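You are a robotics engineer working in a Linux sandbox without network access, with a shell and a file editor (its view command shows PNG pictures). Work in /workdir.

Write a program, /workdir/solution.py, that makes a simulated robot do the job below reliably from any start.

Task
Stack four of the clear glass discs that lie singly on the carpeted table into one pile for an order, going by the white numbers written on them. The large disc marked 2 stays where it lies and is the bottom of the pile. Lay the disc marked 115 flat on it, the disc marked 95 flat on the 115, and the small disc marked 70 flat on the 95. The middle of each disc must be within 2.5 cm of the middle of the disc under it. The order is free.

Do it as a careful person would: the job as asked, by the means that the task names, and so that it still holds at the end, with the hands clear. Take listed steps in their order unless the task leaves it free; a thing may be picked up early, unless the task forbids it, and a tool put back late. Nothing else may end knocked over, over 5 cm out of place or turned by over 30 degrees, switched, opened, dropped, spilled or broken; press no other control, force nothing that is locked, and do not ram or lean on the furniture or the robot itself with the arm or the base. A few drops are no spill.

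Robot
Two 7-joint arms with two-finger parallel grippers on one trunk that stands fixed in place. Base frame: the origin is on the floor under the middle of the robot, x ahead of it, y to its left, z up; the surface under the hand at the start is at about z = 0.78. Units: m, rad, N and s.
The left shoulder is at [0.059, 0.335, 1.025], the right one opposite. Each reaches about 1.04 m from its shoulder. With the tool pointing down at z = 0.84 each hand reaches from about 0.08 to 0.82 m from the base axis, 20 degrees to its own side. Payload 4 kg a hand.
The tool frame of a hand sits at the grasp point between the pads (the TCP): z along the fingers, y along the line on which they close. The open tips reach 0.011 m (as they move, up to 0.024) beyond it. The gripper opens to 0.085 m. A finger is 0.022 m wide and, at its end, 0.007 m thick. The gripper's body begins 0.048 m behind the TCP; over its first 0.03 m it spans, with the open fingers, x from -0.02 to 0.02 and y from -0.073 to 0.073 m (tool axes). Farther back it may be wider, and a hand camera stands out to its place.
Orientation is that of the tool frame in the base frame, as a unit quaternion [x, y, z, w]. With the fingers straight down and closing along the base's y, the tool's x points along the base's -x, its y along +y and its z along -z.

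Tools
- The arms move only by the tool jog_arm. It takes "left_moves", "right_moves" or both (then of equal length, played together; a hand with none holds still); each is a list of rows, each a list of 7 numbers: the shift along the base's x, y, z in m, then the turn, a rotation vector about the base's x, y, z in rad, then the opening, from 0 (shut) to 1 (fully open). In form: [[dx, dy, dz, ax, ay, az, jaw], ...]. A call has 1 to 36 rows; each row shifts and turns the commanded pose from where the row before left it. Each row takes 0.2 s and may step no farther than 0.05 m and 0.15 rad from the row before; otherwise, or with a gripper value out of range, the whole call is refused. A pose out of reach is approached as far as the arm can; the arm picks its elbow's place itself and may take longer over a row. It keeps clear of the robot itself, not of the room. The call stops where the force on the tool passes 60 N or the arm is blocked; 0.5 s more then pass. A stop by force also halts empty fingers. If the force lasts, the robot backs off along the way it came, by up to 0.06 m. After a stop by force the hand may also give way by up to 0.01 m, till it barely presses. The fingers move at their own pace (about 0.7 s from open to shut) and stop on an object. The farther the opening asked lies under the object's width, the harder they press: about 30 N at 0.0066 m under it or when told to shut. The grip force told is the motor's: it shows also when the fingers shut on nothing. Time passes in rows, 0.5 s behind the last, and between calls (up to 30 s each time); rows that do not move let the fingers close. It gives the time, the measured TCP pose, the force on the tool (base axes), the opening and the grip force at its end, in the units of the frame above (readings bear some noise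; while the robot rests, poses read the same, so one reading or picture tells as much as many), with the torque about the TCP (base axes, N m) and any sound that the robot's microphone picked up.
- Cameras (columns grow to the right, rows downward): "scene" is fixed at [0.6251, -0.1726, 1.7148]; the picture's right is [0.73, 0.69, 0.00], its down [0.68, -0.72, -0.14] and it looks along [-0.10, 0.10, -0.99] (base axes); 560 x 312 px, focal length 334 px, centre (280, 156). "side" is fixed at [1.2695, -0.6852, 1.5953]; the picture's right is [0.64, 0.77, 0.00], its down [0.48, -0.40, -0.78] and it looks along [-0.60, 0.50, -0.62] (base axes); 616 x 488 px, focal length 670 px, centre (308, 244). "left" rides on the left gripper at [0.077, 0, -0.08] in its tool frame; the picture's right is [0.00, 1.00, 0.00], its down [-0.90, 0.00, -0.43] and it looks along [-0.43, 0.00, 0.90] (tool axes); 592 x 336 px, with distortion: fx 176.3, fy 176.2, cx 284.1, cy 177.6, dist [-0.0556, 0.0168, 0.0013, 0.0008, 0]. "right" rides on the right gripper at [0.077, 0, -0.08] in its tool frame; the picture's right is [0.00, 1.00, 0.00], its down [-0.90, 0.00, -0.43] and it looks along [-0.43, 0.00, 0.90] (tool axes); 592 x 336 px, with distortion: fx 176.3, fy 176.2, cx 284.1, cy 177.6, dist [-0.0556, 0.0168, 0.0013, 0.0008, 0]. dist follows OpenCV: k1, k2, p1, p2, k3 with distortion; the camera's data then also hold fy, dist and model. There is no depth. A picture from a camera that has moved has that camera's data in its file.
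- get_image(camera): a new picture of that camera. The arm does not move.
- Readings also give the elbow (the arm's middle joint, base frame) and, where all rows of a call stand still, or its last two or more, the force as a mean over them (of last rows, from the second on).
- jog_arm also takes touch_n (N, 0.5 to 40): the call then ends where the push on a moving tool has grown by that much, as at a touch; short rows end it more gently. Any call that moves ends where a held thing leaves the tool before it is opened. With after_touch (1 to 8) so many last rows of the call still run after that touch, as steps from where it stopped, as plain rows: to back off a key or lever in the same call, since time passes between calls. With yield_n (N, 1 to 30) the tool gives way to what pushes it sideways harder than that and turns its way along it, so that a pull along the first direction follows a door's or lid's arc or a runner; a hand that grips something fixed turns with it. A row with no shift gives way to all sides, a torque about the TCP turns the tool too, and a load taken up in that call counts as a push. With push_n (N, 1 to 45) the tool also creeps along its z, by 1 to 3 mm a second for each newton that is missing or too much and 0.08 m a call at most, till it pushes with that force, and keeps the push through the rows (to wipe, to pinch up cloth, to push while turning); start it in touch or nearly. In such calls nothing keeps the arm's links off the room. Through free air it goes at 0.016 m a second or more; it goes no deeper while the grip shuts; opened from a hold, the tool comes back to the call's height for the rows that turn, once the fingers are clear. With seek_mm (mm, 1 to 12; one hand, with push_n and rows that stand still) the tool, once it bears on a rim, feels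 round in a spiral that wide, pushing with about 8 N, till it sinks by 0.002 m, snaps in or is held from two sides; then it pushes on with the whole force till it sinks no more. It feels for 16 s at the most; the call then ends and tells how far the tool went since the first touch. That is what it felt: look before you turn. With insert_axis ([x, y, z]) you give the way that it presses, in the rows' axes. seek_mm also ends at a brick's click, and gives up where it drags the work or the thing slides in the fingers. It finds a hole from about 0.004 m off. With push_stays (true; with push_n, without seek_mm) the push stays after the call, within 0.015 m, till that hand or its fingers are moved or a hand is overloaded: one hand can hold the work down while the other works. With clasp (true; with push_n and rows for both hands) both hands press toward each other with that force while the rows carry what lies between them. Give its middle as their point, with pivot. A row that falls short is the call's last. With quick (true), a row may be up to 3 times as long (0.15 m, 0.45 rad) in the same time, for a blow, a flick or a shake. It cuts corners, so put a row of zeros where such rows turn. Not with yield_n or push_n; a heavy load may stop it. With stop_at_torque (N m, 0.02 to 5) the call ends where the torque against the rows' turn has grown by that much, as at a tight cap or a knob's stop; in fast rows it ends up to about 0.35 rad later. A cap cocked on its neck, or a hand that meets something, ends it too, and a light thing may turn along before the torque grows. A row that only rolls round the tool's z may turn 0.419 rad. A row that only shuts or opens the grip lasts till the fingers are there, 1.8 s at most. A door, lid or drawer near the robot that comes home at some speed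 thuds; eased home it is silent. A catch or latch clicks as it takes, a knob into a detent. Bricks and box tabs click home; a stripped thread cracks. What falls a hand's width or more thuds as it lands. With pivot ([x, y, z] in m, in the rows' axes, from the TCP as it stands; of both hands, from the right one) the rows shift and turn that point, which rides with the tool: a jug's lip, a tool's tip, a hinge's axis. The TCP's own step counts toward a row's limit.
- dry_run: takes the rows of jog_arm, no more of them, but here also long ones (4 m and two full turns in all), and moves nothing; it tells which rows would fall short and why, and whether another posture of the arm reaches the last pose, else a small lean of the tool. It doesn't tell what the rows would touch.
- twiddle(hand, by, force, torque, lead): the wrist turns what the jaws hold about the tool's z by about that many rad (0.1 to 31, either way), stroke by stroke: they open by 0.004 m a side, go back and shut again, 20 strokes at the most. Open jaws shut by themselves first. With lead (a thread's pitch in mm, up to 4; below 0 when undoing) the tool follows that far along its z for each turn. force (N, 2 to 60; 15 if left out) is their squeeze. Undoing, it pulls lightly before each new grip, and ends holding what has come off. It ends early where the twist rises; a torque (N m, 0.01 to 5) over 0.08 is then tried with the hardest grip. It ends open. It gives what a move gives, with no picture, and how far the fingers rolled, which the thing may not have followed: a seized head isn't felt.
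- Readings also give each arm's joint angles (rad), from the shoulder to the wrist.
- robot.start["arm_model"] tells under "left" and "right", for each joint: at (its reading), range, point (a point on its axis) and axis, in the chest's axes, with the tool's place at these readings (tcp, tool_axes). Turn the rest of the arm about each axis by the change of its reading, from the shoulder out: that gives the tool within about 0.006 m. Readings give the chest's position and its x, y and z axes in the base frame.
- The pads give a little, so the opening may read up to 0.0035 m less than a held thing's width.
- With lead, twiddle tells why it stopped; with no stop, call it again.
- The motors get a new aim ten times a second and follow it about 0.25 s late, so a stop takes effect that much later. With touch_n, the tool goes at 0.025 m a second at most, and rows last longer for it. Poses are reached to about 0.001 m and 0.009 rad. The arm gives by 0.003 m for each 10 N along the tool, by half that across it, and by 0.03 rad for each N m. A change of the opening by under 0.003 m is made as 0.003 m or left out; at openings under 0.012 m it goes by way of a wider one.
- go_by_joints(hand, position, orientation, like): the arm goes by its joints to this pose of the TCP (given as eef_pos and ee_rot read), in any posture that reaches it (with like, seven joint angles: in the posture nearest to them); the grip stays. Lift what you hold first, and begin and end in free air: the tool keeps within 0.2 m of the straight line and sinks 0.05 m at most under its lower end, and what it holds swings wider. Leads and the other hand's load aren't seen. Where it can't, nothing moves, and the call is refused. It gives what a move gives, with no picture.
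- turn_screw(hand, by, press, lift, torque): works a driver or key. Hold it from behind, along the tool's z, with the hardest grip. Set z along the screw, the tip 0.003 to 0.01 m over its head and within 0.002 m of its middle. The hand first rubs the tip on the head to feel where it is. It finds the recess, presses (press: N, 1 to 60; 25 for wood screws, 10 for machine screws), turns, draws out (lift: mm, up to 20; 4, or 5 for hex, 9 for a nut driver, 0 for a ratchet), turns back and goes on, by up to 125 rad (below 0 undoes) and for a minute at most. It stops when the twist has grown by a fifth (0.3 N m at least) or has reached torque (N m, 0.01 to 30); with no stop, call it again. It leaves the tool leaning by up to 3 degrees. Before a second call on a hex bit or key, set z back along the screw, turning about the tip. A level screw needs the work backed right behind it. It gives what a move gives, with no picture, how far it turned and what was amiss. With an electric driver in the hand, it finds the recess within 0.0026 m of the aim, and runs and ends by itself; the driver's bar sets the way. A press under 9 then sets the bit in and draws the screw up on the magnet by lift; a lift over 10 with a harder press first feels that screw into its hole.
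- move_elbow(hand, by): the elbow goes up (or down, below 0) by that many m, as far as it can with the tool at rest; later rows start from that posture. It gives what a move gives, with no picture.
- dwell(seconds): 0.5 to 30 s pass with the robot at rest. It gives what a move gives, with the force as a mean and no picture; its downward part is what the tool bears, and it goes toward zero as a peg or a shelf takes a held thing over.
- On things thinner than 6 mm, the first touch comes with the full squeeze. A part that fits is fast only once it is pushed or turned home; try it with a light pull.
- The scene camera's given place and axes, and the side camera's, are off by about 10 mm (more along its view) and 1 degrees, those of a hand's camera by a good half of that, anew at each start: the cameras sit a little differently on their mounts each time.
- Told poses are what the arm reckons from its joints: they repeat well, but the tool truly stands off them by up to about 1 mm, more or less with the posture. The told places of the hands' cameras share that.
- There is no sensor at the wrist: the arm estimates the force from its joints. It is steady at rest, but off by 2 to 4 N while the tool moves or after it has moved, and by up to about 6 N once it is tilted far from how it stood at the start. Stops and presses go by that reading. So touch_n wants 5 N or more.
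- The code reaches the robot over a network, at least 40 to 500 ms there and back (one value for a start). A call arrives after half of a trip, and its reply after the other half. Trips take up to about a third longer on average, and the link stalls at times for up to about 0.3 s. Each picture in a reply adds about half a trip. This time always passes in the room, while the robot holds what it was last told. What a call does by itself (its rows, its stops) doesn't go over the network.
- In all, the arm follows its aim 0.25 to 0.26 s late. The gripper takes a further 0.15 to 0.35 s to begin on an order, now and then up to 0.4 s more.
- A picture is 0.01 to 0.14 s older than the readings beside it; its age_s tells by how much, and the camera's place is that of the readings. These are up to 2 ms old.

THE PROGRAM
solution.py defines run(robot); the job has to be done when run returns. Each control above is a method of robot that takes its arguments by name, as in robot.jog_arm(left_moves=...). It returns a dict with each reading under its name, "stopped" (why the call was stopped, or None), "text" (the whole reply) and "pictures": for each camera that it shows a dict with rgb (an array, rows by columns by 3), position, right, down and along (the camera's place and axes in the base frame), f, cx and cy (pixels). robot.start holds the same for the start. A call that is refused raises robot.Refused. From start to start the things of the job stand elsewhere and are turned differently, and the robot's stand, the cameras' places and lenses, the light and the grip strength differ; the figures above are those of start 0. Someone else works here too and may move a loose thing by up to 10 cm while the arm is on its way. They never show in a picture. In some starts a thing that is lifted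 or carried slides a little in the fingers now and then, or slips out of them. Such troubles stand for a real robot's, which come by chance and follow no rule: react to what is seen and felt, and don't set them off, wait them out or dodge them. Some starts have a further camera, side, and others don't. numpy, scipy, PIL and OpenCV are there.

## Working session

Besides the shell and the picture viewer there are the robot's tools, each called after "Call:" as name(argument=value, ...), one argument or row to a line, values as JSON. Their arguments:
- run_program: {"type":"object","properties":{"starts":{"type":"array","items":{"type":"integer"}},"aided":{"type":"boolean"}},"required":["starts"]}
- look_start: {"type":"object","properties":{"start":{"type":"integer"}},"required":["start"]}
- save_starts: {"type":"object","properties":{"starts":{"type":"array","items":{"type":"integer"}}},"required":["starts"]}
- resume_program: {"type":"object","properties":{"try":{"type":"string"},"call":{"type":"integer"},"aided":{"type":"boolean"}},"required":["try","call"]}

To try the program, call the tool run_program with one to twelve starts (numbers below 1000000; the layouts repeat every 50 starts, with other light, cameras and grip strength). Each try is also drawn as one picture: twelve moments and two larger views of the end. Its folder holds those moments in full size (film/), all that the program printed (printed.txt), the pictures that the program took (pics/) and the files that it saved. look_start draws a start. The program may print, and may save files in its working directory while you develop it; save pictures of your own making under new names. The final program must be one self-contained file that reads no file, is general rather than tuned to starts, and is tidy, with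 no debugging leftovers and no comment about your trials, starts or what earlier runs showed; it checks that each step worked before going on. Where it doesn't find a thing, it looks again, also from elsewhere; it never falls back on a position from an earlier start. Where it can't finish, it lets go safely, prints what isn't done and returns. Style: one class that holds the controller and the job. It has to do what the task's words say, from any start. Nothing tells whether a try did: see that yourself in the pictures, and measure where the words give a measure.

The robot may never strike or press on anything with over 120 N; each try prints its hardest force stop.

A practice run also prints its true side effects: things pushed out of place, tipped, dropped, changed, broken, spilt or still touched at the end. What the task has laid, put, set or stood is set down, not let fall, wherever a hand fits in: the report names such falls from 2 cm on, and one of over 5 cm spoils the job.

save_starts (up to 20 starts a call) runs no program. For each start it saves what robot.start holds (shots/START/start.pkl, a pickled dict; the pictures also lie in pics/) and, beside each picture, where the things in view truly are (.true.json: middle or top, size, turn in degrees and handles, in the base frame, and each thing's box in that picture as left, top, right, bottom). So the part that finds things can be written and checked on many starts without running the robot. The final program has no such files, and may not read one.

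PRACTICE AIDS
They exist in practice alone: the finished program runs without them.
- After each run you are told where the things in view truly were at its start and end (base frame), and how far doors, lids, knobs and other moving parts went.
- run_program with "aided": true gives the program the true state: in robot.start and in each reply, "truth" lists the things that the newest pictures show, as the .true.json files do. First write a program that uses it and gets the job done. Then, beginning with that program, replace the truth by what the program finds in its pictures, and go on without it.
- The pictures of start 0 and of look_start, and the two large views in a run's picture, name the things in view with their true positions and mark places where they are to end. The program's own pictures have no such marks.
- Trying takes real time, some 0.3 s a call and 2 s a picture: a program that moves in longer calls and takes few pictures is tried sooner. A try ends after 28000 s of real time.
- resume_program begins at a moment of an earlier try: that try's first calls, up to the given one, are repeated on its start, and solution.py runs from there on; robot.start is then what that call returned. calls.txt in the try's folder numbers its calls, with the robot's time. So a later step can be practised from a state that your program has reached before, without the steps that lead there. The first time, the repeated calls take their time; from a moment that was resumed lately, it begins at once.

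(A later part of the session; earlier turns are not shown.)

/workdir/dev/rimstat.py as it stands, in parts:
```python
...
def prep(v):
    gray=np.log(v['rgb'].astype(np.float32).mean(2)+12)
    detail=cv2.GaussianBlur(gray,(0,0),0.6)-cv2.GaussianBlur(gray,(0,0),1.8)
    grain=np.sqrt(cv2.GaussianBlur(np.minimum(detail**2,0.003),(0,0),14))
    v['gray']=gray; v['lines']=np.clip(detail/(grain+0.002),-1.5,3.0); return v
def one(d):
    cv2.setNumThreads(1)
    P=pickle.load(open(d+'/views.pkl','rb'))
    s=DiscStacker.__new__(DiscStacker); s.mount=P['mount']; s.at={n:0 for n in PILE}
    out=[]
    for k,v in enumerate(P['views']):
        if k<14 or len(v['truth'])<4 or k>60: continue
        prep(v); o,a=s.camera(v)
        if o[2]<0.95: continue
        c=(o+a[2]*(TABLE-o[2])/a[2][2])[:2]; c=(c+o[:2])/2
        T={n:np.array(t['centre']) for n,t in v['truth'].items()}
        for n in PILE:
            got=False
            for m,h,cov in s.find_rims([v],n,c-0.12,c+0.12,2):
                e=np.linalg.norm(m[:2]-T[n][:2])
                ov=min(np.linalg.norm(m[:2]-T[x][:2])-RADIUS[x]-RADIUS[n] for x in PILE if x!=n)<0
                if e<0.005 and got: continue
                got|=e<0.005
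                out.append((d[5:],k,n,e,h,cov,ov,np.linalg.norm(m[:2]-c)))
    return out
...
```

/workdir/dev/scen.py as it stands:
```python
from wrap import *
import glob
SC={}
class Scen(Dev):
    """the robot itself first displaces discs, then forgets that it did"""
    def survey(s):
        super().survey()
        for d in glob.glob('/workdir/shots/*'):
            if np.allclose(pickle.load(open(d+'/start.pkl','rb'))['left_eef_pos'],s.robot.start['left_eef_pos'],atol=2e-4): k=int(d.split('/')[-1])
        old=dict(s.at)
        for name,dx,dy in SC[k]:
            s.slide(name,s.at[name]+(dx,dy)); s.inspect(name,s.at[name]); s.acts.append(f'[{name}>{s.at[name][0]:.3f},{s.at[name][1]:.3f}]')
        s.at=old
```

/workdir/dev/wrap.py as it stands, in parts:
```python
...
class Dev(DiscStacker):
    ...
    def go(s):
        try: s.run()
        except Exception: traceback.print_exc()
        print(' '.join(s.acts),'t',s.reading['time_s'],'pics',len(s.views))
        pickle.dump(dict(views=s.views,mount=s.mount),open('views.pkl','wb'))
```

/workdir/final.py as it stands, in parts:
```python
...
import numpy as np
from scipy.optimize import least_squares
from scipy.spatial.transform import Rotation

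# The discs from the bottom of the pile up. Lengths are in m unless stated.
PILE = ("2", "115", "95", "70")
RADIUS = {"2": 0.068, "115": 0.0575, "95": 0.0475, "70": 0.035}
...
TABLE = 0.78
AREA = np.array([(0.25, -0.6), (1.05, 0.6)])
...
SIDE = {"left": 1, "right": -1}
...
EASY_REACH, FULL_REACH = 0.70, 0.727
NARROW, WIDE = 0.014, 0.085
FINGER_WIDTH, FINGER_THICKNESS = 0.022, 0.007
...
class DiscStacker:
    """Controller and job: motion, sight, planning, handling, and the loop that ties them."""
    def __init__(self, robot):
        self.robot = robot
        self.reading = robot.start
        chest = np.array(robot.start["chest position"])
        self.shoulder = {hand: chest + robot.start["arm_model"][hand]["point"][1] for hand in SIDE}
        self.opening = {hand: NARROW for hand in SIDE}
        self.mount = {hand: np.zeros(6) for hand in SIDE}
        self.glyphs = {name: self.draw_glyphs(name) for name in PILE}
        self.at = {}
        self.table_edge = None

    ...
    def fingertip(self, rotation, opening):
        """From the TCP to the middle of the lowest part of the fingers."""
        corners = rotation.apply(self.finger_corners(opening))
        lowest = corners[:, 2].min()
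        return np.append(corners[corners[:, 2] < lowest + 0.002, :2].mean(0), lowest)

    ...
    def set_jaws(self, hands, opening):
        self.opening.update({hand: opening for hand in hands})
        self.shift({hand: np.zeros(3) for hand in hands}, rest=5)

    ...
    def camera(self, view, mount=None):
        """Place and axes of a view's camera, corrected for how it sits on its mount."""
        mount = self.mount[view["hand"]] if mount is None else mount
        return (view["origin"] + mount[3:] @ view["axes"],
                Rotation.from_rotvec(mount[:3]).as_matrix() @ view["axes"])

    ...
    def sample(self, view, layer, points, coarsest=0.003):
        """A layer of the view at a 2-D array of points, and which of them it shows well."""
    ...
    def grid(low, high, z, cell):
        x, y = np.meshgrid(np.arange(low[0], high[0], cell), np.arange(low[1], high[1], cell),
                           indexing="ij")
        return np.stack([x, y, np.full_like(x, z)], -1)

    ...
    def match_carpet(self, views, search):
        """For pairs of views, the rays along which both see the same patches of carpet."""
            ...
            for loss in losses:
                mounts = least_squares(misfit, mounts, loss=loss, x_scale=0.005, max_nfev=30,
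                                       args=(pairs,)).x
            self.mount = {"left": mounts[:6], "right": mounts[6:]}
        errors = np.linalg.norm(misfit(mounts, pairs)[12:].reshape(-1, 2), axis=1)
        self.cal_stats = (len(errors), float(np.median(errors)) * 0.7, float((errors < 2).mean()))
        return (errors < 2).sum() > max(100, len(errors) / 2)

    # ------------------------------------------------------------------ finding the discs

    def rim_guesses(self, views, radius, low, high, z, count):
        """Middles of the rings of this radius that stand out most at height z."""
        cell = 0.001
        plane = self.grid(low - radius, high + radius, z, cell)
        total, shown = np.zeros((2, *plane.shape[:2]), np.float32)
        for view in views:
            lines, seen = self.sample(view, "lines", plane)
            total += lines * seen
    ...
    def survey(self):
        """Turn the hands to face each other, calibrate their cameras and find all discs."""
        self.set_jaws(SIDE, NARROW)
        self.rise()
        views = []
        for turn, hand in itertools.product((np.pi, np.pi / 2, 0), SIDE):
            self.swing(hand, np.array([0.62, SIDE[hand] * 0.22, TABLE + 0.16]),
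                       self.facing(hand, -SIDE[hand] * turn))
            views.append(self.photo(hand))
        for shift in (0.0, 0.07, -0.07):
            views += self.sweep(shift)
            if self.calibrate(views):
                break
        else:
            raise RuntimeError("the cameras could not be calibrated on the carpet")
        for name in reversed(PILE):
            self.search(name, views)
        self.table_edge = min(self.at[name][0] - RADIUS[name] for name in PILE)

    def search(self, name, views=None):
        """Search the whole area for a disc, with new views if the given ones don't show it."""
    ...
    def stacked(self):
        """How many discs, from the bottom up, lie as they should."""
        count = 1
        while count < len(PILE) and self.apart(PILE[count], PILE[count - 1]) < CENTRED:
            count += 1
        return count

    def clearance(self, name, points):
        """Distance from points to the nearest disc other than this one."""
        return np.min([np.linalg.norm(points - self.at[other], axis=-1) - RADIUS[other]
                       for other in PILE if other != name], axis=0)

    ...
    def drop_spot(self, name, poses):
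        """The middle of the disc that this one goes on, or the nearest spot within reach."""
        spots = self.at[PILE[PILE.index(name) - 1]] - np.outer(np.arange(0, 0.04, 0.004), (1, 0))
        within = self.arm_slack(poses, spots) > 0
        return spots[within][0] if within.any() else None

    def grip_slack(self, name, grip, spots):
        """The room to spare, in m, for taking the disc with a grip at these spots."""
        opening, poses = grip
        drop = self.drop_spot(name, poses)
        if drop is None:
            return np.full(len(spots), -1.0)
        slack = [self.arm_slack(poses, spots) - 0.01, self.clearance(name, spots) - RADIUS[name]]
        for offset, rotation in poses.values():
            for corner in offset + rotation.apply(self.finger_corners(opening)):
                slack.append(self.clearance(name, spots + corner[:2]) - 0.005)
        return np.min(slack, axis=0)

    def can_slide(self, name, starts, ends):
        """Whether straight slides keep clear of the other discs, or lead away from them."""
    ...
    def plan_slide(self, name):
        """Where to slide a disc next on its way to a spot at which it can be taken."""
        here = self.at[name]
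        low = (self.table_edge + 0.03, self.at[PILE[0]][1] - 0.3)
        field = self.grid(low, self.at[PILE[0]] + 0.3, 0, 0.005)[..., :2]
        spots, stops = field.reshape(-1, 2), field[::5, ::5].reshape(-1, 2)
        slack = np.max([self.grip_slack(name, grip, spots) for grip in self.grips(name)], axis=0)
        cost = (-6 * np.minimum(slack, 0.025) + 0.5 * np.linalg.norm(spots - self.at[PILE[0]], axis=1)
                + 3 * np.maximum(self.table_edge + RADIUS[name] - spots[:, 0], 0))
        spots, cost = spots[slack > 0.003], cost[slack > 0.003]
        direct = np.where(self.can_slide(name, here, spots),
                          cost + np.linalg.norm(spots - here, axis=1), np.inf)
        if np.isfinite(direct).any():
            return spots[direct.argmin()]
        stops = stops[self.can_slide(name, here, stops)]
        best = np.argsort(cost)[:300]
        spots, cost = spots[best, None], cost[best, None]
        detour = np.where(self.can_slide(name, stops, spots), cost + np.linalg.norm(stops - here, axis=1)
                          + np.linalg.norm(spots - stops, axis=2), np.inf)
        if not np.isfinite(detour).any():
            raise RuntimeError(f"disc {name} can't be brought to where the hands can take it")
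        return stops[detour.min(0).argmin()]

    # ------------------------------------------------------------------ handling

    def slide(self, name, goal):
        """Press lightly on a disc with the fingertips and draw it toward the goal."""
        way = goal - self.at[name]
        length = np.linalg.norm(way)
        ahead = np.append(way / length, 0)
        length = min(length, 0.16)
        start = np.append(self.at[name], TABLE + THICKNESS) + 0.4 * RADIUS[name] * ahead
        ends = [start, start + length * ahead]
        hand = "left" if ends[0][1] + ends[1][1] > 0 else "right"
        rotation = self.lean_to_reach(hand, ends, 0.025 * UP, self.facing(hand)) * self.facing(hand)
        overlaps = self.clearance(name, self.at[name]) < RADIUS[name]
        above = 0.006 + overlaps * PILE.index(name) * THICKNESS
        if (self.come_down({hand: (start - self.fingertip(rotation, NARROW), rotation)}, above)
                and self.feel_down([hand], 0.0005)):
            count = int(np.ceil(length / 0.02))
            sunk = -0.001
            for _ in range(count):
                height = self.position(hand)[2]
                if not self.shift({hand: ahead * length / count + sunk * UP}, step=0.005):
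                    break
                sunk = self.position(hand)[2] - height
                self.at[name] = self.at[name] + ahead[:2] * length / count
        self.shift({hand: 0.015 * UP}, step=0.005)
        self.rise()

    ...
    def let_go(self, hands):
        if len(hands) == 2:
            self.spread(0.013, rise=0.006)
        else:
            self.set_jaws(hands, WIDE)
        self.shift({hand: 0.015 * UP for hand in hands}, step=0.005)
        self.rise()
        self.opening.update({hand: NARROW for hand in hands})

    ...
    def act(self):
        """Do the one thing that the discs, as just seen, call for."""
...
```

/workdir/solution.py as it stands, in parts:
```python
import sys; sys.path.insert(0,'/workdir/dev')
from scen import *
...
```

Call:
run_program(
  starts=[21,29,4,26,9,8],
  aided=true,
)

```text
start 21: the program ran to its end; ended at 412 s after 314 calls; force stops 0; side effects: none; picture: runs/018_start21/film.png
truly, at the start (base frame, m): raw glass disc middle [0.727, -0.286, 0.782], turned -175.0 degrees; raw glass disc middle [0.63, 0.0, 0.782], turned -90.0 degrees; seamed glass disc middle [0.617, 0.173, 0.782], turned 48.0 degrees; seamed glass disc middle [0.892, -0.038, 0.782], turned -161.0 degrees
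truly, at the end (base frame, m): raw glass disc middle [0.629, 0.0, 0.787], turned -173.0 degrees; raw glass disc middle [0.63, 0.0, 0.782], turned -90.0 degrees; seamed glass disc middle [0.627, 0.0, 0.792], turned 47.0 degrees; seamed glass disc middle [0.628, 0.0, 0.797], turned -169.0 degrees; curled sandpaper middle [0.921, -0.432, 0.801], its own corners [[0.958, -0.457, 0.83], [0.883, -0.41, 0.83], [0.892, -0.394, 0.81], [0.967, -0.44, 0.809]], 36% lying open
Stacked; mm off the disc below: 115: 1, 95: 2, 70: 0
s70 [70>0.968,-0.039] s115 c115 c95 s70 s70 c70 t 412.0 pics 38

start 29: the program ran to its end; ended at 466 s after 353 calls; force stops 0; side effects: disc was pushed out of place; picture: runs/018_start29/film.png
truly, at the start (base frame, m): raw glass disc middle [0.661, -0.276, 0.782], turned 168.0 degrees; raw glass disc middle [0.63, 0.0, 0.782], turned -90.0 degrees; seamed glass disc middle [0.718, 0.141, 0.782], turned -172.0 degrees; seamed glass disc middle [0.89, -0.033, 0.782], turned -15.0 degrees; curled sandpaper middle [0.921, -0.432, 0.801], its own corners [[0.958, -0.457, 0.83], [0.883, -0.41, 0.83], [0.892, -0.394, 0.81], [0.967, -0.44, 0.809]], 36% lying open
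truly, at the end (base frame, m): raw glass disc middle [0.693, -0.066, 0.787], turned 168.0 degrees; raw glass disc middle [0.694, -0.067, 0.782], turned -88.0 degrees; seamed glass disc middle [0.689, -0.066, 0.792], turned -173.0 degrees; seamed glass disc middle [0.688, -0.065, 0.797], turned -9.0 degrees; curled sandpaper middle [0.921, -0.432, 0.801], its own corners [[0.958, -0.457, 0.83], [0.883, -0.41, 0.83], [0.892, -0.394, 0.81], [0.967, -0.44, 0.809]], 36% lying open
Stacked; mm off the disc below: 115: 1, 95: 5, 70: 1
s2 [2>0.694,-0.067] s115 c115 s95 c95 s70 s70 c70 s70 t 466.4 pics 41

start 4: the program ran to its end; ended at 544 s after 332 calls; force stops 0; side effects: disc was pushed out of place; picture: runs/018_start4/film.png
truly, at the start (base frame, m): raw glass disc middle [0.692, -0.221, 0.782], turned 110.0 degrees; raw glass disc middle [0.63, 0.05, 0.782], turned -90.0 degrees; seamed glass disc middle [0.595, 0.223, 0.782], turned 144.0 degrees; seamed glass disc middle [0.851, 0.033, 0.782], turned -18.0 degrees
truly, at the end (base frame, m): raw glass disc middle [0.721, 0.055, 0.787], turned 109.0 degrees; raw glass disc middle [0.723, 0.054, 0.782], turned -95.0 degrees; seamed glass disc middle [0.72, 0.054, 0.792], turned 144.0 degrees; seamed glass disc middle [0.721, 0.054, 0.797], turned -11.0 degrees; crumpled tissue middle [0.834, -0.55, 0.796], its own corners [[0.805, -0.525, 0.78], [0.811, -0.579, 0.792], [0.856, -0.57, 0.78], [0.86, -0.54, 0.79]], 26% lying open; curled sandpaper middle [0.921, -0.382, 0.801], its own corners [[0.958, -0.407, 0.83], [0.883, -0.36, 0.83], [0.892, -0.344, 0.81], [0.968, -0.39, 0.809]], 36% lying open
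Stacked; mm off the disc below: 115: 2, 95: 1, 70: 1
s2 [2>0.723,0.054] s115 c115 s115 c95 s70 s70 c70 t 544.2 pics 40

start 26: the program ran to its end; ended at 555 s after 394 calls; force stops 0; side effects: none; picture: runs/018_start26/film.png
truly, at the start (base frame, m): raw glass disc middle [0.72, -0.283, 0.782], turned 3.0 degrees; raw glass disc middle [0.58, 0.0, 0.782], turned -90.0 degrees; seamed glass disc middle [0.58, 0.133, 0.782], turned 83.0 degrees; seamed glass disc middle [0.808, -0.023, 0.782], turned 58.0 degrees
truly, at the end (base frame, m): raw glass disc middle [0.578, 0.0, 0.787], turned 11.0 degrees; raw glass disc middle [0.58, 0.0, 0.782], turned -90.0 degrees; seamed glass disc middle [0.577, 0.0, 0.792], turned 82.0 degrees; seamed glass disc middle [0.577, 0.0, 0.797], turned 54.0 degrees; curled sandpaper middle [0.871, -0.432, 0.801], its own corners [[0.908, -0.457, 0.83], [0.833, -0.41, 0.83], [0.842, -0.394, 0.81], [0.917, -0.44, 0.809]], 36% lying open; crumpled tissue middle [0.784, -0.6, 0.796], its own corners [[0.755, -0.575, 0.78], [0.761, -0.629, 0.792], [0.806, -0.62, 0.78], [0.81, -0.59, 0.79]], 26% lying open
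Stacked; mm off the disc below: 115: 2, 95: 2, 70: 0
s115 [115>0.786,-0.359] s95 [95>0.610,0.226] s115 s115 s115 c115 s95 c95 s70 c70 t 555.3 pics 48

start 9: the program ran to its end; ended at 510 s after 307 calls; force stops 0; side effects: none; picture: runs/018_start9/film.png
truly, at the start (base frame, m): raw glass disc middle [0.564, -0.274, 0.782], turned 112.0 degrees; raw glass disc middle [0.53, 0.0, 0.782], turned -90.0 degrees; seamed glass disc middle [0.523, 0.146, 0.782], turned 70.0 degrees; seamed glass disc middle [0.792, -0.032, 0.782], turned 116.0 degrees
truly, at the end (base frame, m): raw glass disc middle [0.531, 0.001, 0.787], turned 114.0 degrees; raw glass disc middle [0.53, 0.0, 0.782], turned -90.0 degrees; seamed glass disc middle [0.53, 0.001, 0.792], turned 71.0 degrees; seamed glass disc middle [0.531, 0.0, 0.797], turned 115.0 degrees; curled sandpaper middle [0.821, -0.432, 0.801], its own corners [[0.858, -0.457, 0.83], [0.783, -0.41, 0.83], [0.792, -0.394, 0.81], [0.867, -0.44, 0.809]], 36% lying open; crumpled tissue middle [0.734, -0.6, 0.796], its own corners [[0.705, -0.575, 0.78], [0.711, -0.629, 0.792], [0.756, -0.62, 0.78], [0.76, -0.59, 0.79]], 26% lying open; raw glass disc middle [0.87, 0.464, 0.792], turned -10.0 degrees; raw glass disc middle [0.87, 0.467, 0.787], turned -50.0 degrees; raw glass disc middle [0.87, 0.47, 0.782], turned -90.0 degrees
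Stacked; mm off the disc below: 115: 1, 95: 1, 70: 2
s95 [95>0.473,0.228] s115 [115>0.505,-0.194] s70 [70>0.687,-0.013] s115 c115 c95 c70 t 509.9 pics 37

start 8: the program ran to its end; ended at 178 s after 134 calls; force stops 0; side effects: disc was pushed out of place; picture: runs/018_start8/film.png
truly, at the start (base frame, m): raw glass disc middle [0.657, -0.359, 0.782], turned -179.0 degrees; raw glass disc middle [0.58, -0.05, 0.782], turned -90.0 degrees; seamed glass disc middle [0.563, 0.121, 0.782], turned -139.0 degrees; seamed glass disc middle [0.773, -0.073, 0.782], turned -20.0 degrees
truly, at the end (base frame, m): raw glass disc middle [0.658, -0.457, 0.782], turned -177.0 degrees; raw glass disc middle [0.585, -0.14, 0.782], turned -92.0 degrees; seamed glass disc middle [0.563, 0.121, 0.782], turned -139.0 degrees; seamed glass disc middle [0.773, -0.073, 0.782], turned -20.0 degrees; curled sandpaper middle [0.871, -0.482, 0.801], its own corners [[0.908, -0.507, 0.83], [0.833, -0.46, 0.83], [0.842, -0.444, 0.81], [0.917, -0.49, 0.809]], 36% lying open
Not finished: disc 115 can't be brought to where the hands can take it. Not known to lie on the pile: 115, 95, 70.
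s2 [2>0.584,-0.139] s115 [115>0.657,-0.456] s115 t 177.6 pics 26
```

```bash
cd /workdir && python3 dev/summ.py 'runs/018_*' | cut -c1-300; for s in 26 21 29 4; do echo $s; grep -E "SLIDE|CARRY|HELD" runs/018_start$s/log.txt | sed -E "s/\{'(left|right)'.*//; s/'name.*'centre'//; s/'size.*'tilt'//" | cut -c1-130; done
```

```text
018_start4 cal  True 1390 0.41 0.74 | multi 0.71 hit 0.90 cov 1.00 err 1.0 num 0.84/0.45 | sw 6 q3 0.11 q7 -2.65 F 15
     slide 4.1 3.8 9.0 3.9 4.3 | carry -0.4/-0.8 4.5/4.3 -0.4/-0.7 9.9/9.4 0.1 15.2 | span -1.2 -1.0 -0.4 -0.5 | tilt 1 1 0
018_start8 cal  True 1735 0.42 0.83 | multi 0.78 hit 1.00 cov 0.50 err 1.8 num 0.85/0.50 | sw 6 q3 0.09 q7 -2.21 F 8
     slide 3.7 4.2 !0.4 | carry | span | tilt
018_start9 cal  True 1440 0.34 0.89 | multi 0.67 hit 0.70 cov 0.51 err 1.9 num 0.80/0.48 | sw 6 q3 0.09 q7 -2.41 F 17
     slide 4.2 3.7 2.7 !0.1 | carry -0.6/-1.2 4.3/3.7 -0.7/-1.5 9.5/8.5 -1.1 14.4 | span -2.3 -2.0 -1.5 -1.6 | tilt 0 1 0
018_start21 cal  True 1415 0.37 0.80 | multi 0.69 hit 0.96 cov 1.00 err 2.9 num 0.77/0.47 | sw 6 q3 0.22 q7 -2.36 F 18
     slide 3.2 4.2 3.7 3.9 | carry -1.2/-0.7 3.8/4.5 -1.4/-0.9 8.7/9.3 0.1 15.2 | span -1.3 -1.2 -1.2 -1.5 | tilt 0 0 0 [125.0]['right hand out of reach, approached as far as the arm can: row 1 (row 1: joint 4 at its end (1 is at the shoulder); short by 0.006 m and 0.0 rad)'] [125.9]['right hand out
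018_start26 cal  True 1566 0.33 0.86 | multi 0.66 hit 0.93 cov 0.42 err 1.5 num 0.76/0.49 | sw 6 q3 0.11 q7 -2.41 F 17
     slide 4.1 4.3 !0.4 4.1 4.4 4.3 3.8 | carry -0.6/-0.6 4.6/4.7 -0.8/-0.4 9.6/9.3 0.1 15.1 | span -0.9 -1.3 -0.7 -0.9 | tilt 1 0 0
018_start29 cal  True 1505 0.51 0.78 | multi 0.62 hit 0.88 cov 0.62 err 1.4 num 0.75/0.46 | sw 6 q3 0.10 q7 -2.38 F 16
     slide 3.9 3.8 4.1 3.2 3.5 18.7 | carry -0.9/-0.9 4.2/4.2 -0.8/-0.8 9.4/9.2 -0.2 14.7 | span -1.6 -1.4 -1.3 -1.5 | tilt 0 2 0
26
[111.5] SLIDE 115 [ 0.7208 -0.2831] [ 0.7908 -0.3631]
[141.5] SLIDE 95 [0.5804 0.133 ] [0.6104 0.233 ]
[170.7] SLIDE 115 [ 0.7208 -0.2831] [ 0.603  -0.1844]
[212.6] SLIDE 115 [ 0.7859 -0.3592] [ 0.603  -0.1849]
[262.6] SLIDE 115 [ 0.6792 -0.2494] [ 0.603 -0.185]
[304.6] CARRY 115 [ 0.6081 -0.1854] 
[343.5] HELD True {: [0.579, 0.0, 0.792], : 1, 'foot_top_z': [0.789, 0.796]} drop [0.5803 0.0001]
[369.2] SLIDE 95 [0.61   0.2257] [0.593  0.1803]
[404.5] CARRY 95 [0.5957 0.1814] 
[442.9] HELD True {: [0.577, 0.001, 0.797], : 0, 'foot_top_z': [0.795, 0.8]} drop [0.5782 0.0007]
[465.8] SLIDE 70 [ 0.8093 -0.0224] [ 0.693  -0.0748]
[506.9] CARRY 70 [ 0.6763 -0.0769] 
[536.1] HELD True {: [0.577, 0.0, 0.802], : 0, 'foot_top_z': [0.799, 0.804]} drop [0.5769 0.0005]
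21
[102.9] SLIDE 70 [ 0.893  -0.0375] [ 1.003  -0.0375]
[135.5] SLIDE 115 [ 0.7273 -0.286 ] [ 0.6119 -0.1798]
[182.6] CARRY 115 [ 0.6185 -0.1807] 
[219.5] HELD True {: [0.63, -0.001, 0.793], : 0, 'foot_top_z': [0.79, 0.796]} drop [ 0.63   -0.0005]
[242.5] CARRY 95 [0.6172 0.1726] 
[278.0] HELD True {: [0.628, 0.0, 0.797], : 0, 'foot_top_z': [0.794, 0.8]} drop [ 0.629  -0.0001]
[297.2] SLIDE 70 [ 0.9685 -0.0389] [ 0.7069 -0.11  ]
[330.7] SLIDE 70 [ 0.8206 -0.0839] [ 0.7069 -0.1099]
[364.1] CARRY 70 [ 0.7071 -0.1112] 
[393.0] HELD True {: [0.628, -0.001, 0.802], : 0, 'foot_top_z': [0.8, 0.805]} drop [ 0.6272 -0.0005]
29
[99.8] SLIDE 2 [ 0.6304 -0.0003] [ 0.7004 -0.0703]
[126.9] SLIDE 115 [ 0.661  -0.2763] [ 0.6124 -0.1803]
[171.1] CARRY 115 [ 0.6158 -0.1842] 
[206.5] HELD True {: [0.694, -0.067, 0.792], : 0, 'foot_top_z': [0.789, 0.795]} drop [ 0.6945 -0.0676]
[231.5] SLIDE 95 [0.7187 0.1415] [0.6524 0.1025]
[266.8] CARRY 95 [0.6564 0.1042] 
[303.2] HELD True {: [0.689, -0.066, 0.797], : 2, 'foot_top_z': [0.793, 0.802]} drop [ 0.6892 -0.0664]
[323.4] SLIDE 70 [ 0.8907 -0.0331] [0.6924 0.0626]
[366.5] SLIDE 70 [0.7547 0.0382] [0.6924 0.0626]
[397.7] CARRY 70 [0.701  0.0626] 
[427.2] HELD True {: [0.661, -0.067, 0.803], : 0, 'foot_top_z': [0.8, 0.806]} drop [ 0.6604 -0.0662]
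[443.3] SLIDE 70 [ 0.6612 -0.0668] [ 0.6885 -0.0663]
4
[122.6] SLIDE 2 [0.6304 0.0502] [0.7354 0.0502]
[156.1] SLIDE 115 [ 0.6912 -0.2214] [ 0.6329 -0.1448]
[207.9] CARRY 115 [ 0.6363 -0.1452] 
[255.6] HELD True {: [0.695, 0.054, 0.792], : 1, 'foot_top_z': [0.788, 0.796]} drop [0.6949 0.0541]
[287.1] SLIDE 115 [0.6941 0.0552] [0.7226 0.0541]
[322.2] CARRY 95 [0.5954 0.223 ] 
[371.0] HELD True {: [0.721, 0.056, 0.798], : 1, 'foot_top_z': [0.795, 0.801]} drop [0.721  0.0553]
[397.0] SLIDE 70 [0.8515 0.0327] [0.7479 0.3391]
[446.8] SLIDE 70 [0.7896 0.185 ] [0.7279 0.184 ]
[482.1] CARRY 70 [0.725  0.1831] 
[517.9] HELD True {: [0.72, 0.054, 0.803], : 0, 'foot_top_z': [0.8, 0.806]} drop [0.7204 0.0546]
```

```bash
cd /workdir && awk '/SLIDE 70/{f=1} /CARRY 70/{f=0} f' runs/018_start26/log.txt | grep -v "RIM [129]" | tail -24 | cut -c1-170
```

```text
[473.8]   mv r d[-0. -0. -1.] p[ 0.8022 -0.0204  0.8185] F[-0.8  0.3  0.2] o0.0141  
[474.7]   mv r d[-0. -0. -1.] p[ 0.8022 -0.0204  0.8178] F[-0.9  0.1  0.2] o0.0141  
[475.7]   mv r d[-0. -0. -1.] p[ 0.802  -0.0205  0.8163] F[-0.9  0.3  0.5] o0.0141  
[476.6]   mv r d[-0. -0. -1.] p[ 0.802  -0.0207  0.8153] F[-0.8  0.4  0.3] o0.0141  
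[477.5]   mv r d[-0. -0. -1.] p[ 0.8021 -0.0204  0.8146] F[-0.9  0.6  0.3] o0.0141  
[478.6]   mv r d[-0. -0. -1.] p[ 0.8023 -0.0205  0.8134] F[-0.7  0.3  0.7] o0.0141  
[479.5]   mv r d[-0. -0. -1.] p[ 0.8023 -0.0205  0.8131] F[-0.5  0.3  1.7] o0.0141  
[480.4]   mv r d[-0. -0. -1.] p[ 0.8023 -0.0205  0.8131] F[-1.1  0.2  3.5] o0.0141  
[481.3]   mv r d[-0. -0. -1.] p[ 0.8023 -0.0205  0.8131] F[-1.3  0.2  3.6] o0.0141  
[481.3] FELT True [np.float64(3.8)]
[482.8]   mv r d[-16.6  -7.5  -1. ] p[ 0.7857 -0.028   0.8117] F[0.8 0.  3.3] o0.0144  
[484.4]   mv r d[-16.6  -7.5  -1.4] p[ 0.7684 -0.0352  0.8094] F[1.  0.3 2.1] o0.0152  
[486.6]   mv r d[-16.6  -7.5  -2.3] p[ 0.7517 -0.0429  0.808 ] F[0.8 0.3 3.4] o0.0156  
[488.6]   mv r d[-16.6  -7.5  -1.4] p[ 0.7346 -0.0503  0.8067] F[0.3 0.9 3. ] o0.016  
[490.9]   mv r d[-16.6  -7.5  -1.3] p[ 0.7192 -0.0581  0.8065] F[0.3 0.2 5.8] o0.016  
[493.0]   mv r d[-16.6  -7.5  -0.2] p[ 0.7016 -0.0654  0.8067] F[0.2 0.6 5.2] o0.016  
[495.3]   mv r d[-16.6  -7.5   0.2] p[ 0.685  -0.0731  0.8066] F[-0.3  0.4  5.8] o0.0163  
[496.7]   mv r d[ 0.  0. 15.] p[ 0.6841 -0.0739  0.8182] F[-0.6 -0.9 -0.1] o0.0141  
[498.1]   mv r d[ 0.   0.  51.8] p[ 0.684  -0.0737  0.8701] F[ 0.5 -0.7 -0.5] o0.0141  
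[501.0]   mv l d[  62.  -373.3  -35.4] p[ 0.5806 -0.062   0.9047] F[-2.4  0.2 -0.8] o0.0144 r d[-164.  -236.3   69.9] p[ 0.5197 -0.3098  0.9398] F[-1.6 -0.5  1.7] o0.0141
[501.0] travel True [0.661, 0.948, 0.063, 0.803, -0.059, 1.391, -2.182] [0.017, 0.456, -0.033, 1.625, 0.014, 1.058, -1.623]
[505.7]   mv l d[-60.5 372.2  34.6] p[0.521  0.3101 0.9408] F[-0.9 -0.9 -0.4] o0.0144 r d[160.4 292.2 -33.2] p[ 0.6802 -0.0169  0.9073] F[-0.5 -0.2  0.4] o0.0141  
[505.7] travel True [0.099, 0.456, 0.087, 1.62, -0.044, 1.066, -1.576] [0.464, 0.988, -0.017, 0.716, 0.023, 1.335, -2.051]
[506.9] RIM 70 view 45 n 1 [ 0.6763 -0.0769  0.7847] hit 0.97 cov 1.00 err [1.3 0.1 2.7] others [0.65, 0.43, 0.42, 0.4, 0.38] 0.2
```

```bash
cd /workdir && cat > dev/slides.py <<'E'
import sys,re,glob,numpy as np
for d in sorted(sum([glob.glob(a) for a in sys.argv[1:]],[])):
    L=open(d+'/log.txt').read().split('\n'); out=[]
    for i,l in enumerate(L):
        m=re.search(r'SLIDE (\d+) \[(.*?)\] \[(.*?)\]',l)
        if not m: continue
        a,g=(np.array(list(map(float,m[k].split()))) for k in(2,3)); n=np.linalg.norm(g-a); u=(g-a)/n; g=a+u*min(n,0.16)
        zs=None;F=[];ok=True
        for l2 in L[i+1:]:
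            if 'FELT' in l2: zs=[]; ok='True' in l2; continue
            mm=re.search(r'mv . d\[(.*?)\] p\[(.*?)\] F\[(.*?)\]',l2)
            if mm and zs is not None and not F[-1:]==[None]:
                dd=list(map(float,mm[1].split()))
                if dd[2]>10: F.append(None)
                else: zs.append(float(mm[2].split()[2])); F.append(float(mm[3].split()[2]))
            mm=re.search(r'RIM %s view \d+ n 1 \[(.*?)\]'%m[1],l2)
            if mm:
                e=np.array(list(map(float,mm[1].split())))[:2]-g
                if ok and zs and a[0]>0.75: out.append(f"{m[1]}@{a[0]:.2f} along {e@u*1000:.0f} side {(e[0]*u[1]-e[1]*u[0])*1000:.0f} sink {(zs[0]-min(zs))*1000:.1f}")
                break
    print(d[5:],' | '.join(out))
E
python3 dev/slides.py 'runs/009_*' 'runs/012_*' 'runs/01[4568]_*'
```

```text
009_start0 70@0.80 along -5 side 0 sink 0.1
012_start1 70@0.88 along 1 side 2 sink 0.2
012_start11 95@0.78 along -2 side -3 sink 0.0 | 70@0.84 along -2 side 0 sink 0.4
012_start21 70@0.89 along 1 side -0 sink 0.1
012_start25 70@0.75 along 0 side -1 sink 0.2
012_start29 70@0.89 along 2 side -1 sink 0.0
012_start4 70@0.85 along 1 side -1 sink 0.3
014_start10 70@0.83 along -5 side 2 sink 4.8
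014_start2 70@0.77 along -6 side 4 sink 2.5
014_start3 70@0.86 along 8 side -1 sink 6.3
014_start5 70@0.83 along -2 side -3 sink 3.9
014_start6 70@0.78 along 3 side 0 sink 0.0
014_start7 70@0.83 along -1 side -1 sink 2.9
014_start8 70@0.77 along -5 side -3 sink 1.8
014_start9 70@0.79 along -6 side -0 sink 2.3
015_start12 70@0.88 along -7 side -6 sink 6.2
015_start13 70@0.86 along -5 side -3 sink 4.2
015_start14 70@0.78 along -7 side -2 sink 1.0
015_start15 70@0.82 along 7 side 1 sink 3.7
015_start16 70@0.86 along -7 side -4 sink 4.9
015_start17 70@0.79 along 6 side -2 sink 2.2
015_start18 70@0.76 along -6 side -1 sink 1.8
015_start19 
016_start20 70@0.79 along 11 side 4 sink 4.3
016_start22 70@0.87 along 0 side 2 sink 6.2
016_start23 70@0.84 along -3 side -2 sink 4.6
016_start24 
016_start26 70@0.81 along 11 side 2 sink 3.7
016_start27 70@0.81 along -7 side -4 sink 4.7
016_start28 70@0.87 along -4 side -4 sink 6.4
018_start21 70@0.89 along -35 side 1 sink 2.3 | 70@0.97 along -5 side -5 sink 8.8 | 70@0.82 along 0 side -1 sink 4.6
018_start26 115@0.79 along -7 side 6 sink 0.5 | 70@0.81 along 16 side 5 sink 5.2
018_start29 70@0.89 along -7 side 5 sink 6.2 | 70@0.75 along -8 side 3 sink 2.4
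018_start4 70@0.85 along 4 side -10 sink 6.0 | 70@0.79 along 3 side -1 sink 1.4
018_start8 
018_start9 70@0.79 along 3 side -3 sink 3.4
```

```bash
cd /workdir && grep -n "SHUT\|NARROW" dev/final_seat.py | head -20; python3 - <<'E'
s=open('final.py').read()
def rep(a,b,n=1):
    global s
    assert s.count(a)==n,(a,s.count(a)); s=s.replace(a,b)
rep("NARROW, WIDE = 0.014, 0.085","SHUT, NARROW, WIDE = 0.0, 0.014, 0.085")
rep("self.opening = {hand: NARROW for hand in SIDE}","self.opening = {hand: SHUT for hand in SIDE}")
rep("self.set_jaws(SIDE, NARROW)","self.set_jaws(SIDE, SHUT)")
rep("start - self.fingertip(rotation, NARROW)","start - self.fingertip(rotation, SHUT)")
rep("self.opening.update({hand: NARROW for hand in hands})","self.opening.update({hand: SHUT for hand in hands})",2)
rep("from scipy.optimize import least_squares\n","from scipy.optimize import least_squares\nfrom scipy.sparse.csgraph import dijkstra\n")
a=s.index('        stops = stops[self.can_slide(name, here, stops)]'); b=s.index('    # ------------------------------------------------------------------ handling')
s=s[:a]+'''        best = np.argsort(cost)[::len(cost) // 150 + 1]
        nodes = np.vstack([spots[best], stops, here])
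        legs = np.linalg.norm(nodes[:, None] - nodes, axis=-1) + 0.1
        way, previous = dijkstra(legs * self.can_slide(name, nodes[:, None], nodes),
                                 indices=len(nodes) - 1, return_predecessors=True)
        total = way[:len(best)] + cost[best]
        if not np.isfinite(total).any():
            raise RuntimeError(f"disc {name} can't be brought to where the hands can take it")
        node = total.argmin()
        while previous[node] != len(nodes) - 1:
            node = previous[node]
        return nodes[node]

'''+s[b:]
open('final.py','w').write(s)
E
cat > dev/plan_sim.py <<'E'
import sys,pickle,glob,json,time,numpy as np
sys.path.insert(0,'/workdir')
from final import *
class R: Refused=Exception
SZ={136:'2',115:'115',95:'95',70:'70'}
class Sim(DiscStacker):
    def draw_glyphs(s,n): return None
    def slide(s,name,goal):
        w=goal-s.at[name]; n=np.linalg.norm(w); s.at[name]=s.at[name]+w/n*max(min(n,0.16)-0.003,0)+rng.normal(0,0.0015,2); s.acts.append('s'+name)
    def carry(s,name,grip): s.at[name]=s.drop_spot(name,grip[1])+rng.normal(0,0.001,2); s.acts.append('c'+name)
rng=np.random.default_rng(1)
L=[]
for d in sorted(glob.glob('/workdir/shots/*'),key=lambda s:int(s.split('/')[-1])):
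    T={}
    for f in glob.glob(d+'/**/*.true.json',recursive=True):
        t=json.load(open(f)); t=t if isinstance(t,list) else t.get('things',t)
        for x in t:
            if x.get('size') and round(x['size'][0]*1000) in SZ: T[SZ[round(x['size'][0]*1000)]]=np.array(x['centre'][:2])
    r=R(); r.start=pickle.load(open(d+'/start.pkl','rb')); L.append((d.split('/')[-1],r,T))
import collections; C=collections.Counter(); mx=0
for rep in range(int(sys.argv[1])):
  for k,r,T in L:
    s=Sim(r); s.at={n:p.copy() for n,p in T.items()}; s.acts=[]
    s.table_edge=min(s.at[n][0]-RADIUS[n] for n in PILE)
    while True:
        who=PILE[rep%4]; a=rng.uniform(0,6.283); p=T[who]+rng.uniform(0.07,0.1)*np.array([np.cos(a),np.sin(a)])
        if s.clearance(who,p)>RADIUS[who]+0.002 and p[0]>s.table_edge: break
    s.at[who]=p; ok=False
    try:
        for i in range(40):
            t=time.time(); s.act(); mx=max(mx,time.time()-t)
            if s.stacked()==4: ok=True;break
    except RuntimeError as e: s.acts.append('ERR')
    C[who,ok]+=1
    if not ok or len(s.acts)>10: print(k,who,np.round(p,3),ok,' '.join(s.acts[:16]),len(s.acts))
print(C,mx)
E
time python3 dev/plan_sim.py 16
```

```text
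11 2 [ 0.604 -0.071] False ERR 1
29 2 [ 0.62  -0.076] False ERR 1
11 2 [ 0.621 -0.073] False ERR 1
14 2 [ 0.548 -0.142] False ERR 1
11 2 [ 0.604 -0.085] False ERR 1
12 2 [ 0.628 -0.081] False ERR 1
Counter({('115', True): 120, ('95', True): 120, ('70', True): 120, ('2', True): 114, ('2', False): 6}) 0.5741252899169922
real	1m37.559s
user	1m35.260s
sys	0m0.892s
```

```bash
cd /workdir && cat > dev/edge.py <<'E'
import sys,glob,pickle,numpy as np,cv2
sys.path.insert(0,'/workdir'); sys.path.insert(0,'/workdir/dev')
from final import *
from rimstat import prep
from PIL import Image
ims=[]
for d in sys.argv[1:]:
    P=pickle.load(open(d+'/views.pkl','rb'))
    s=DiscStacker.__new__(DiscStacker); s.mount=P['mount']
    V=[prep(v) for v in P['views'][:14]]
    g=s.grid((0.25,-0.6),(1.05,0.6),TABLE,0.002); tot=np.zeros(g.shape[:2]); n=tot.copy()
    for v in V:
        a,seen=s.sample(v,'gray',g,0.004); tot+=a*seen; n+=seen
    im=np.uint8(np.clip(np.exp(tot/np.maximum(n,1))-12,0,255)); im=cv2.cvtColor(im,cv2.COLOR_GRAY2RGB)
    xs=[]
    for pair in s.match_carpet(V,4):
        v,r=pair[0]; o,a=s.camera(v); p=o+r@a; xs+=list(p[:,0])
        for q in p: cv2.circle(im,(int((q[1]+0.6)/0.002),int((q[0]-0.25)/0.002)),1,(255,0,0),-1)
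    u,c=np.unique(np.round(xs,3),return_counts=True); print(d,P['views'][20]['at']['2'],dict(zip(u[:8].tolist(),c[:8].tolist())))
    for x in np.arange(0.3,1.05,0.1): cv2.putText(im,'%.1f'%x,(0,int((x-0.25)/0.002)+4),0,0.4,(0,255,0))
    ims.append(im)
Image.fromarray(np.vstack([np.hstack(ims[i:i+2]) for i in range(0,len(ims),2)])).save('v/a.png')
E
python3 dev/edge.py runs/016_start22 runs/015_start12 runs/014_start5 runs/015_start19
```

```text
runs/016_start22 [0.62764129 0.04077373] {0.277: 3, 0.307: 2, 0.367: 1, 0.487: 20, 0.517: 44, 0.547: 73, 0.577: 105, 0.607: 162}
runs/015_start12 [ 6.29720611e-01 -8.34760392e-05] {0.277: 2, 0.307: 3, 0.337: 2, 0.367: 2, 0.397: 1, 0.517: 22, 0.547: 70, 0.577: 118}
runs/014_start5 [ 0.53034897 -0.02167407] {0.277: 3, 0.307: 2, 0.337: 2, 0.367: 1, 0.397: 1, 0.487: 13, 0.517: 48, 0.547: 62}
runs/015_start19 [0.37920576 0.00092464] {0.277: 6, 0.307: 33, 0.337: 44, 0.367: 46, 0.397: 41, 0.427: 32, 0.457: 30, 0.487: 26}
```

View /workdir/v/a.png

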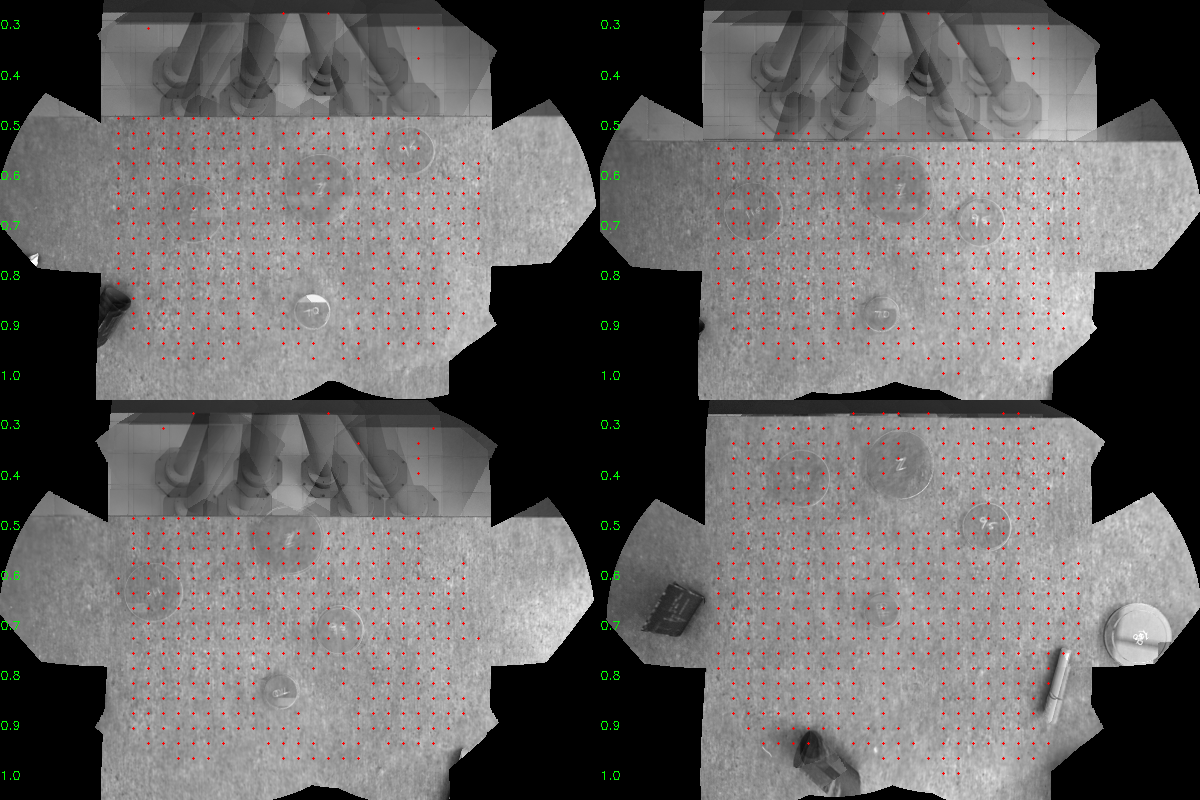

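```bash
cd /workdir && python3 - <<'E'
s=open('final.py').read()
def rep(a,b,n=1):
    global s
    assert s.count(a)==n,(a,s.count(a)); s=s.replace(a,b)
rep('''    # ------------------------------------------------------------------ finding the discs
''','''    def find_table_edge(self, views):
        """The x of the table's front edge: from there on, the views show the same grain."""
        ground = self.grid(*AREA, TABLE, 0.002)
        lines, seen = np.array([self.sample(view, "lines", ground) for view in views]).swapaxes(0, 1)
        total, power = (lines * seen).sum(0), (lines ** 2 * seen).sum(0)
        agreement = (total ** 2 - power).sum(1) / (((seen.sum(0) - 1) * power).sum(1) + 1)
        return ground[np.cumsum(agreement - np.median(agreement) / 2).argmin(), 0, 0]

    # ------------------------------------------------------------------ finding the discs
''')
rep("        self.table_edge = min(self.at[name][0] - RADIUS[name] for name in PILE)\n","")
rep('''        for name in reversed(PILE):
            self.search(name, views)
''','''        self.table_edge = self.find_table_edge(views)
        for name in reversed(PILE):
            self.search(name, views)
''')
rep('''                slack.append(self.clearance(name, spots + corner[:2]) - 0.005)
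''','''                slack.append(self.clearance(name, spots + corner[:2]) - 0.005)
                slack.append(spots[:, 0] + corner[0] - self.table_edge)
''')
rep("low = (self.table_edge + 0.03,","low = (self.table_edge + 0.035,")
open('final.py','w').write(s)
E
cat > dev/edge2.py <<'E'
import sys,glob,pickle,numpy as np,cv2,time
sys.path.insert(0,'/workdir'); sys.path.insert(0,'/workdir/dev')
from final import *
from rimstat import prep
out=[]
for d in sorted(sum([glob.glob(a) for a in sys.argv[1:]],[])):
    P=pickle.load(open(d+'/views.pkl','rb'))
    s=DiscStacker.__new__(DiscStacker); s.mount=P['mount']
    V=[prep(v) for v in P['views'][:14]]; t=time.time()
    e=s.find_table_edge(V)
    ground=s.grid(*AREA,TABLE,0.002)
    lines, seen = np.array([s.sample(view, "lines", ground) for view in V]).swapaxes(0, 1)
    total, power = (lines * seen).sum(0), (lines ** 2 * seen).sum(0)
    ag = (total ** 2 - power).sum(1) / (((seen.sum(0) - 1) * power).sum(1) + 1); k=int((e-0.25)/0.002)
    out.append(f"{d.split('start')[1]}:{e:.3f}({np.median(ag):.2f}/{ag[max(k-30,0):max(k-3,1)].mean():.2f}/{ag[k+5:k+30].mean():.2f})")
print(*out,time.time()-t)
E
python3 dev/edge2.py 'runs/012_*' 'runs/01[4567]_*'
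```

```text
1:0.478(0.61/0.04/0.64) 11:0.528(0.64/0.02/0.72) 21:0.530(0.62/0.03/0.71) 25:0.432(0.69/0.00/0.60) 29:0.534(0.62/0.05/0.67) 4:0.532(0.59/0.02/0.62) 10:0.480(0.72/0.01/0.69) 2:0.430(0.66/0.01/0.68) 3:0.482(0.66/0.02/0.75) 5:0.482(0.66/0.02/0.56) 6:0.482(0.65/0.04/0.58) 7:0.482(0.59/0.01/0.57) 8:0.482(0.61/0.04/0.56) 9:0.432(0.70/0.01/0.74) 12:0.530(0.65/0.04/0.74) 13:0.480(0.67/0.03/0.76) 14:0.482(0.63/0.02/0.65) 15:0.484(0.61/0.02/0.48) 16:0.480(0.65/0.02/0.69) 17:0.430(0.71/0.02/0.72) 18:0.430(0.71/0.01/0.70) 19:0.282(0.65/0.05/0.62) 20:0.478(0.65/0.02/0.59) 22:0.482(0.67/0.03/0.77) 23:0.480(0.65/0.04/0.64) 24:0.480(0.66/-0.00/0.62) 26:0.480(0.69/0.01/0.66) 27:0.482(0.59/0.01/0.62) 28:0.482(0.64/0.02/0.64) 51:0.480(0.65/0.00/0.69) 53:0.482(0.66/0.01/0.72) 55:0.482(0.61/0.01/0.47) 56:0.482(0.62/0.01/0.62) 57:0.482(0.69/0.01/0.70) 59:0.430(0.70/0.04/0.71) 0.5871233940124512
```

```bash
cd /workdir && python3 - <<'E'
s=open('dev/plan_sim.py').read()
a=s.index('import collections')
s=s[:a]+'''
import collections; C=collections.Counter(); mx=0
EDGE={0:.43,1:.48,2:.43,3:.48,4:.53,5:.48,6:.48,7:.48,8:.48,9:.43,10:.48,11:.53,12:.53,13:.48,14:.48,15:.48,16:.48,17:.43,18:.43,19:.28,20:.48,21:.53,22:.48,23:.48,24:.48,25:.43,26:.48,27:.48,28:.48,29:.53}
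Y={1:-.05,2:.05,4:.05,6:-.05,7:-.05,8:-.05,13:-.05,14:-.05,16:-.05,20:.05,22:.05,23:.05,25:-.05,27:-.05}
mode=sys.argv[2]
for rep in range(int(sys.argv[1])):
  for k,r,T in L:
    s=Sim(r); s.at={n:p.copy() for n,p in T.items()}; s.acts=[]; s.table_edge=EDGE[int(k)]
    if mode=='move':
      while True:
        who=PILE[rep%4]; a=rng.uniform(0,6.283); p=T[who]+rng.uniform(0.07,0.1)*np.array([np.cos(a),np.sin(a)])
        if s.clearance(who,p)>RADIUS[who]+0.002 and p[0]>s.table_edge+0.015: break
    else:
      who='2'; e=rng.choice([.43,.48,.53,.53]); y=rng.choice([-.05,-.05,0,.05]); sh=np.array([e-s.table_edge,y-Y.get(int(k),0)]); s.table_edge=e
      s.at={n:p+sh for n,p in s.at.items()}
      while True:
        p=np.array([e+.1,y])+rng.uniform(-1,1,2)*(0.05,0.03)
        if s.clearance(who,p)>RADIUS[who]+0.015: break
    s.at[who]=p; ok=False
    try:
        for i in range(40):
            t=time.time(); s.act(); mx=max(mx,time.time()-t)
            if s.stacked()==4: ok=True;break
    except RuntimeError as e: s.acts.append('ERR')
    C[who,ok]+=1
    if not ok or len(s.acts)>11: print(k,who,s.table_edge,np.round(p,3),ok,' '.join(s.acts[:16]),len(s.acts))
print(C,mx)
'''
open('dev/plan_sim.py','w').write(s)
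E
(python3 dev/plan_sim.py 16 move > /tmp/a.txt &  python3 dev/plan_sim.py 12 jitter > /tmp/b.txt; wait); cat /tmp/a.txt /tmp/b.txt
```

```text
Counter({('2', True): 120, ('115', True): 120, ('95', True): 120, ('70', True): 120}) 0.8352527618408203
Counter({('2', True): 360}) 0.7133150100708008
```

```bash
cd /workdir && cat > solution.py <<'E'
import sys; sys.path.insert(0,'/workdir/dev')
from scen import *
SC.update({21:[('70',0.09,0.05)],11:[('2',0.03,-0.085)],9:[('95',-0.075,0.06),('115',-0.095,0.03)],8:[('2',0,-0.1),('115',0,-0.1)],14:[('70',-0.07,-0.04),('95',-0.03,-0.02)],23:[('95',0.07,0.07),('115',0.09,-0.05)]})
def run(robot): Scen(robot).go()
E
```

```text
(no output)
```

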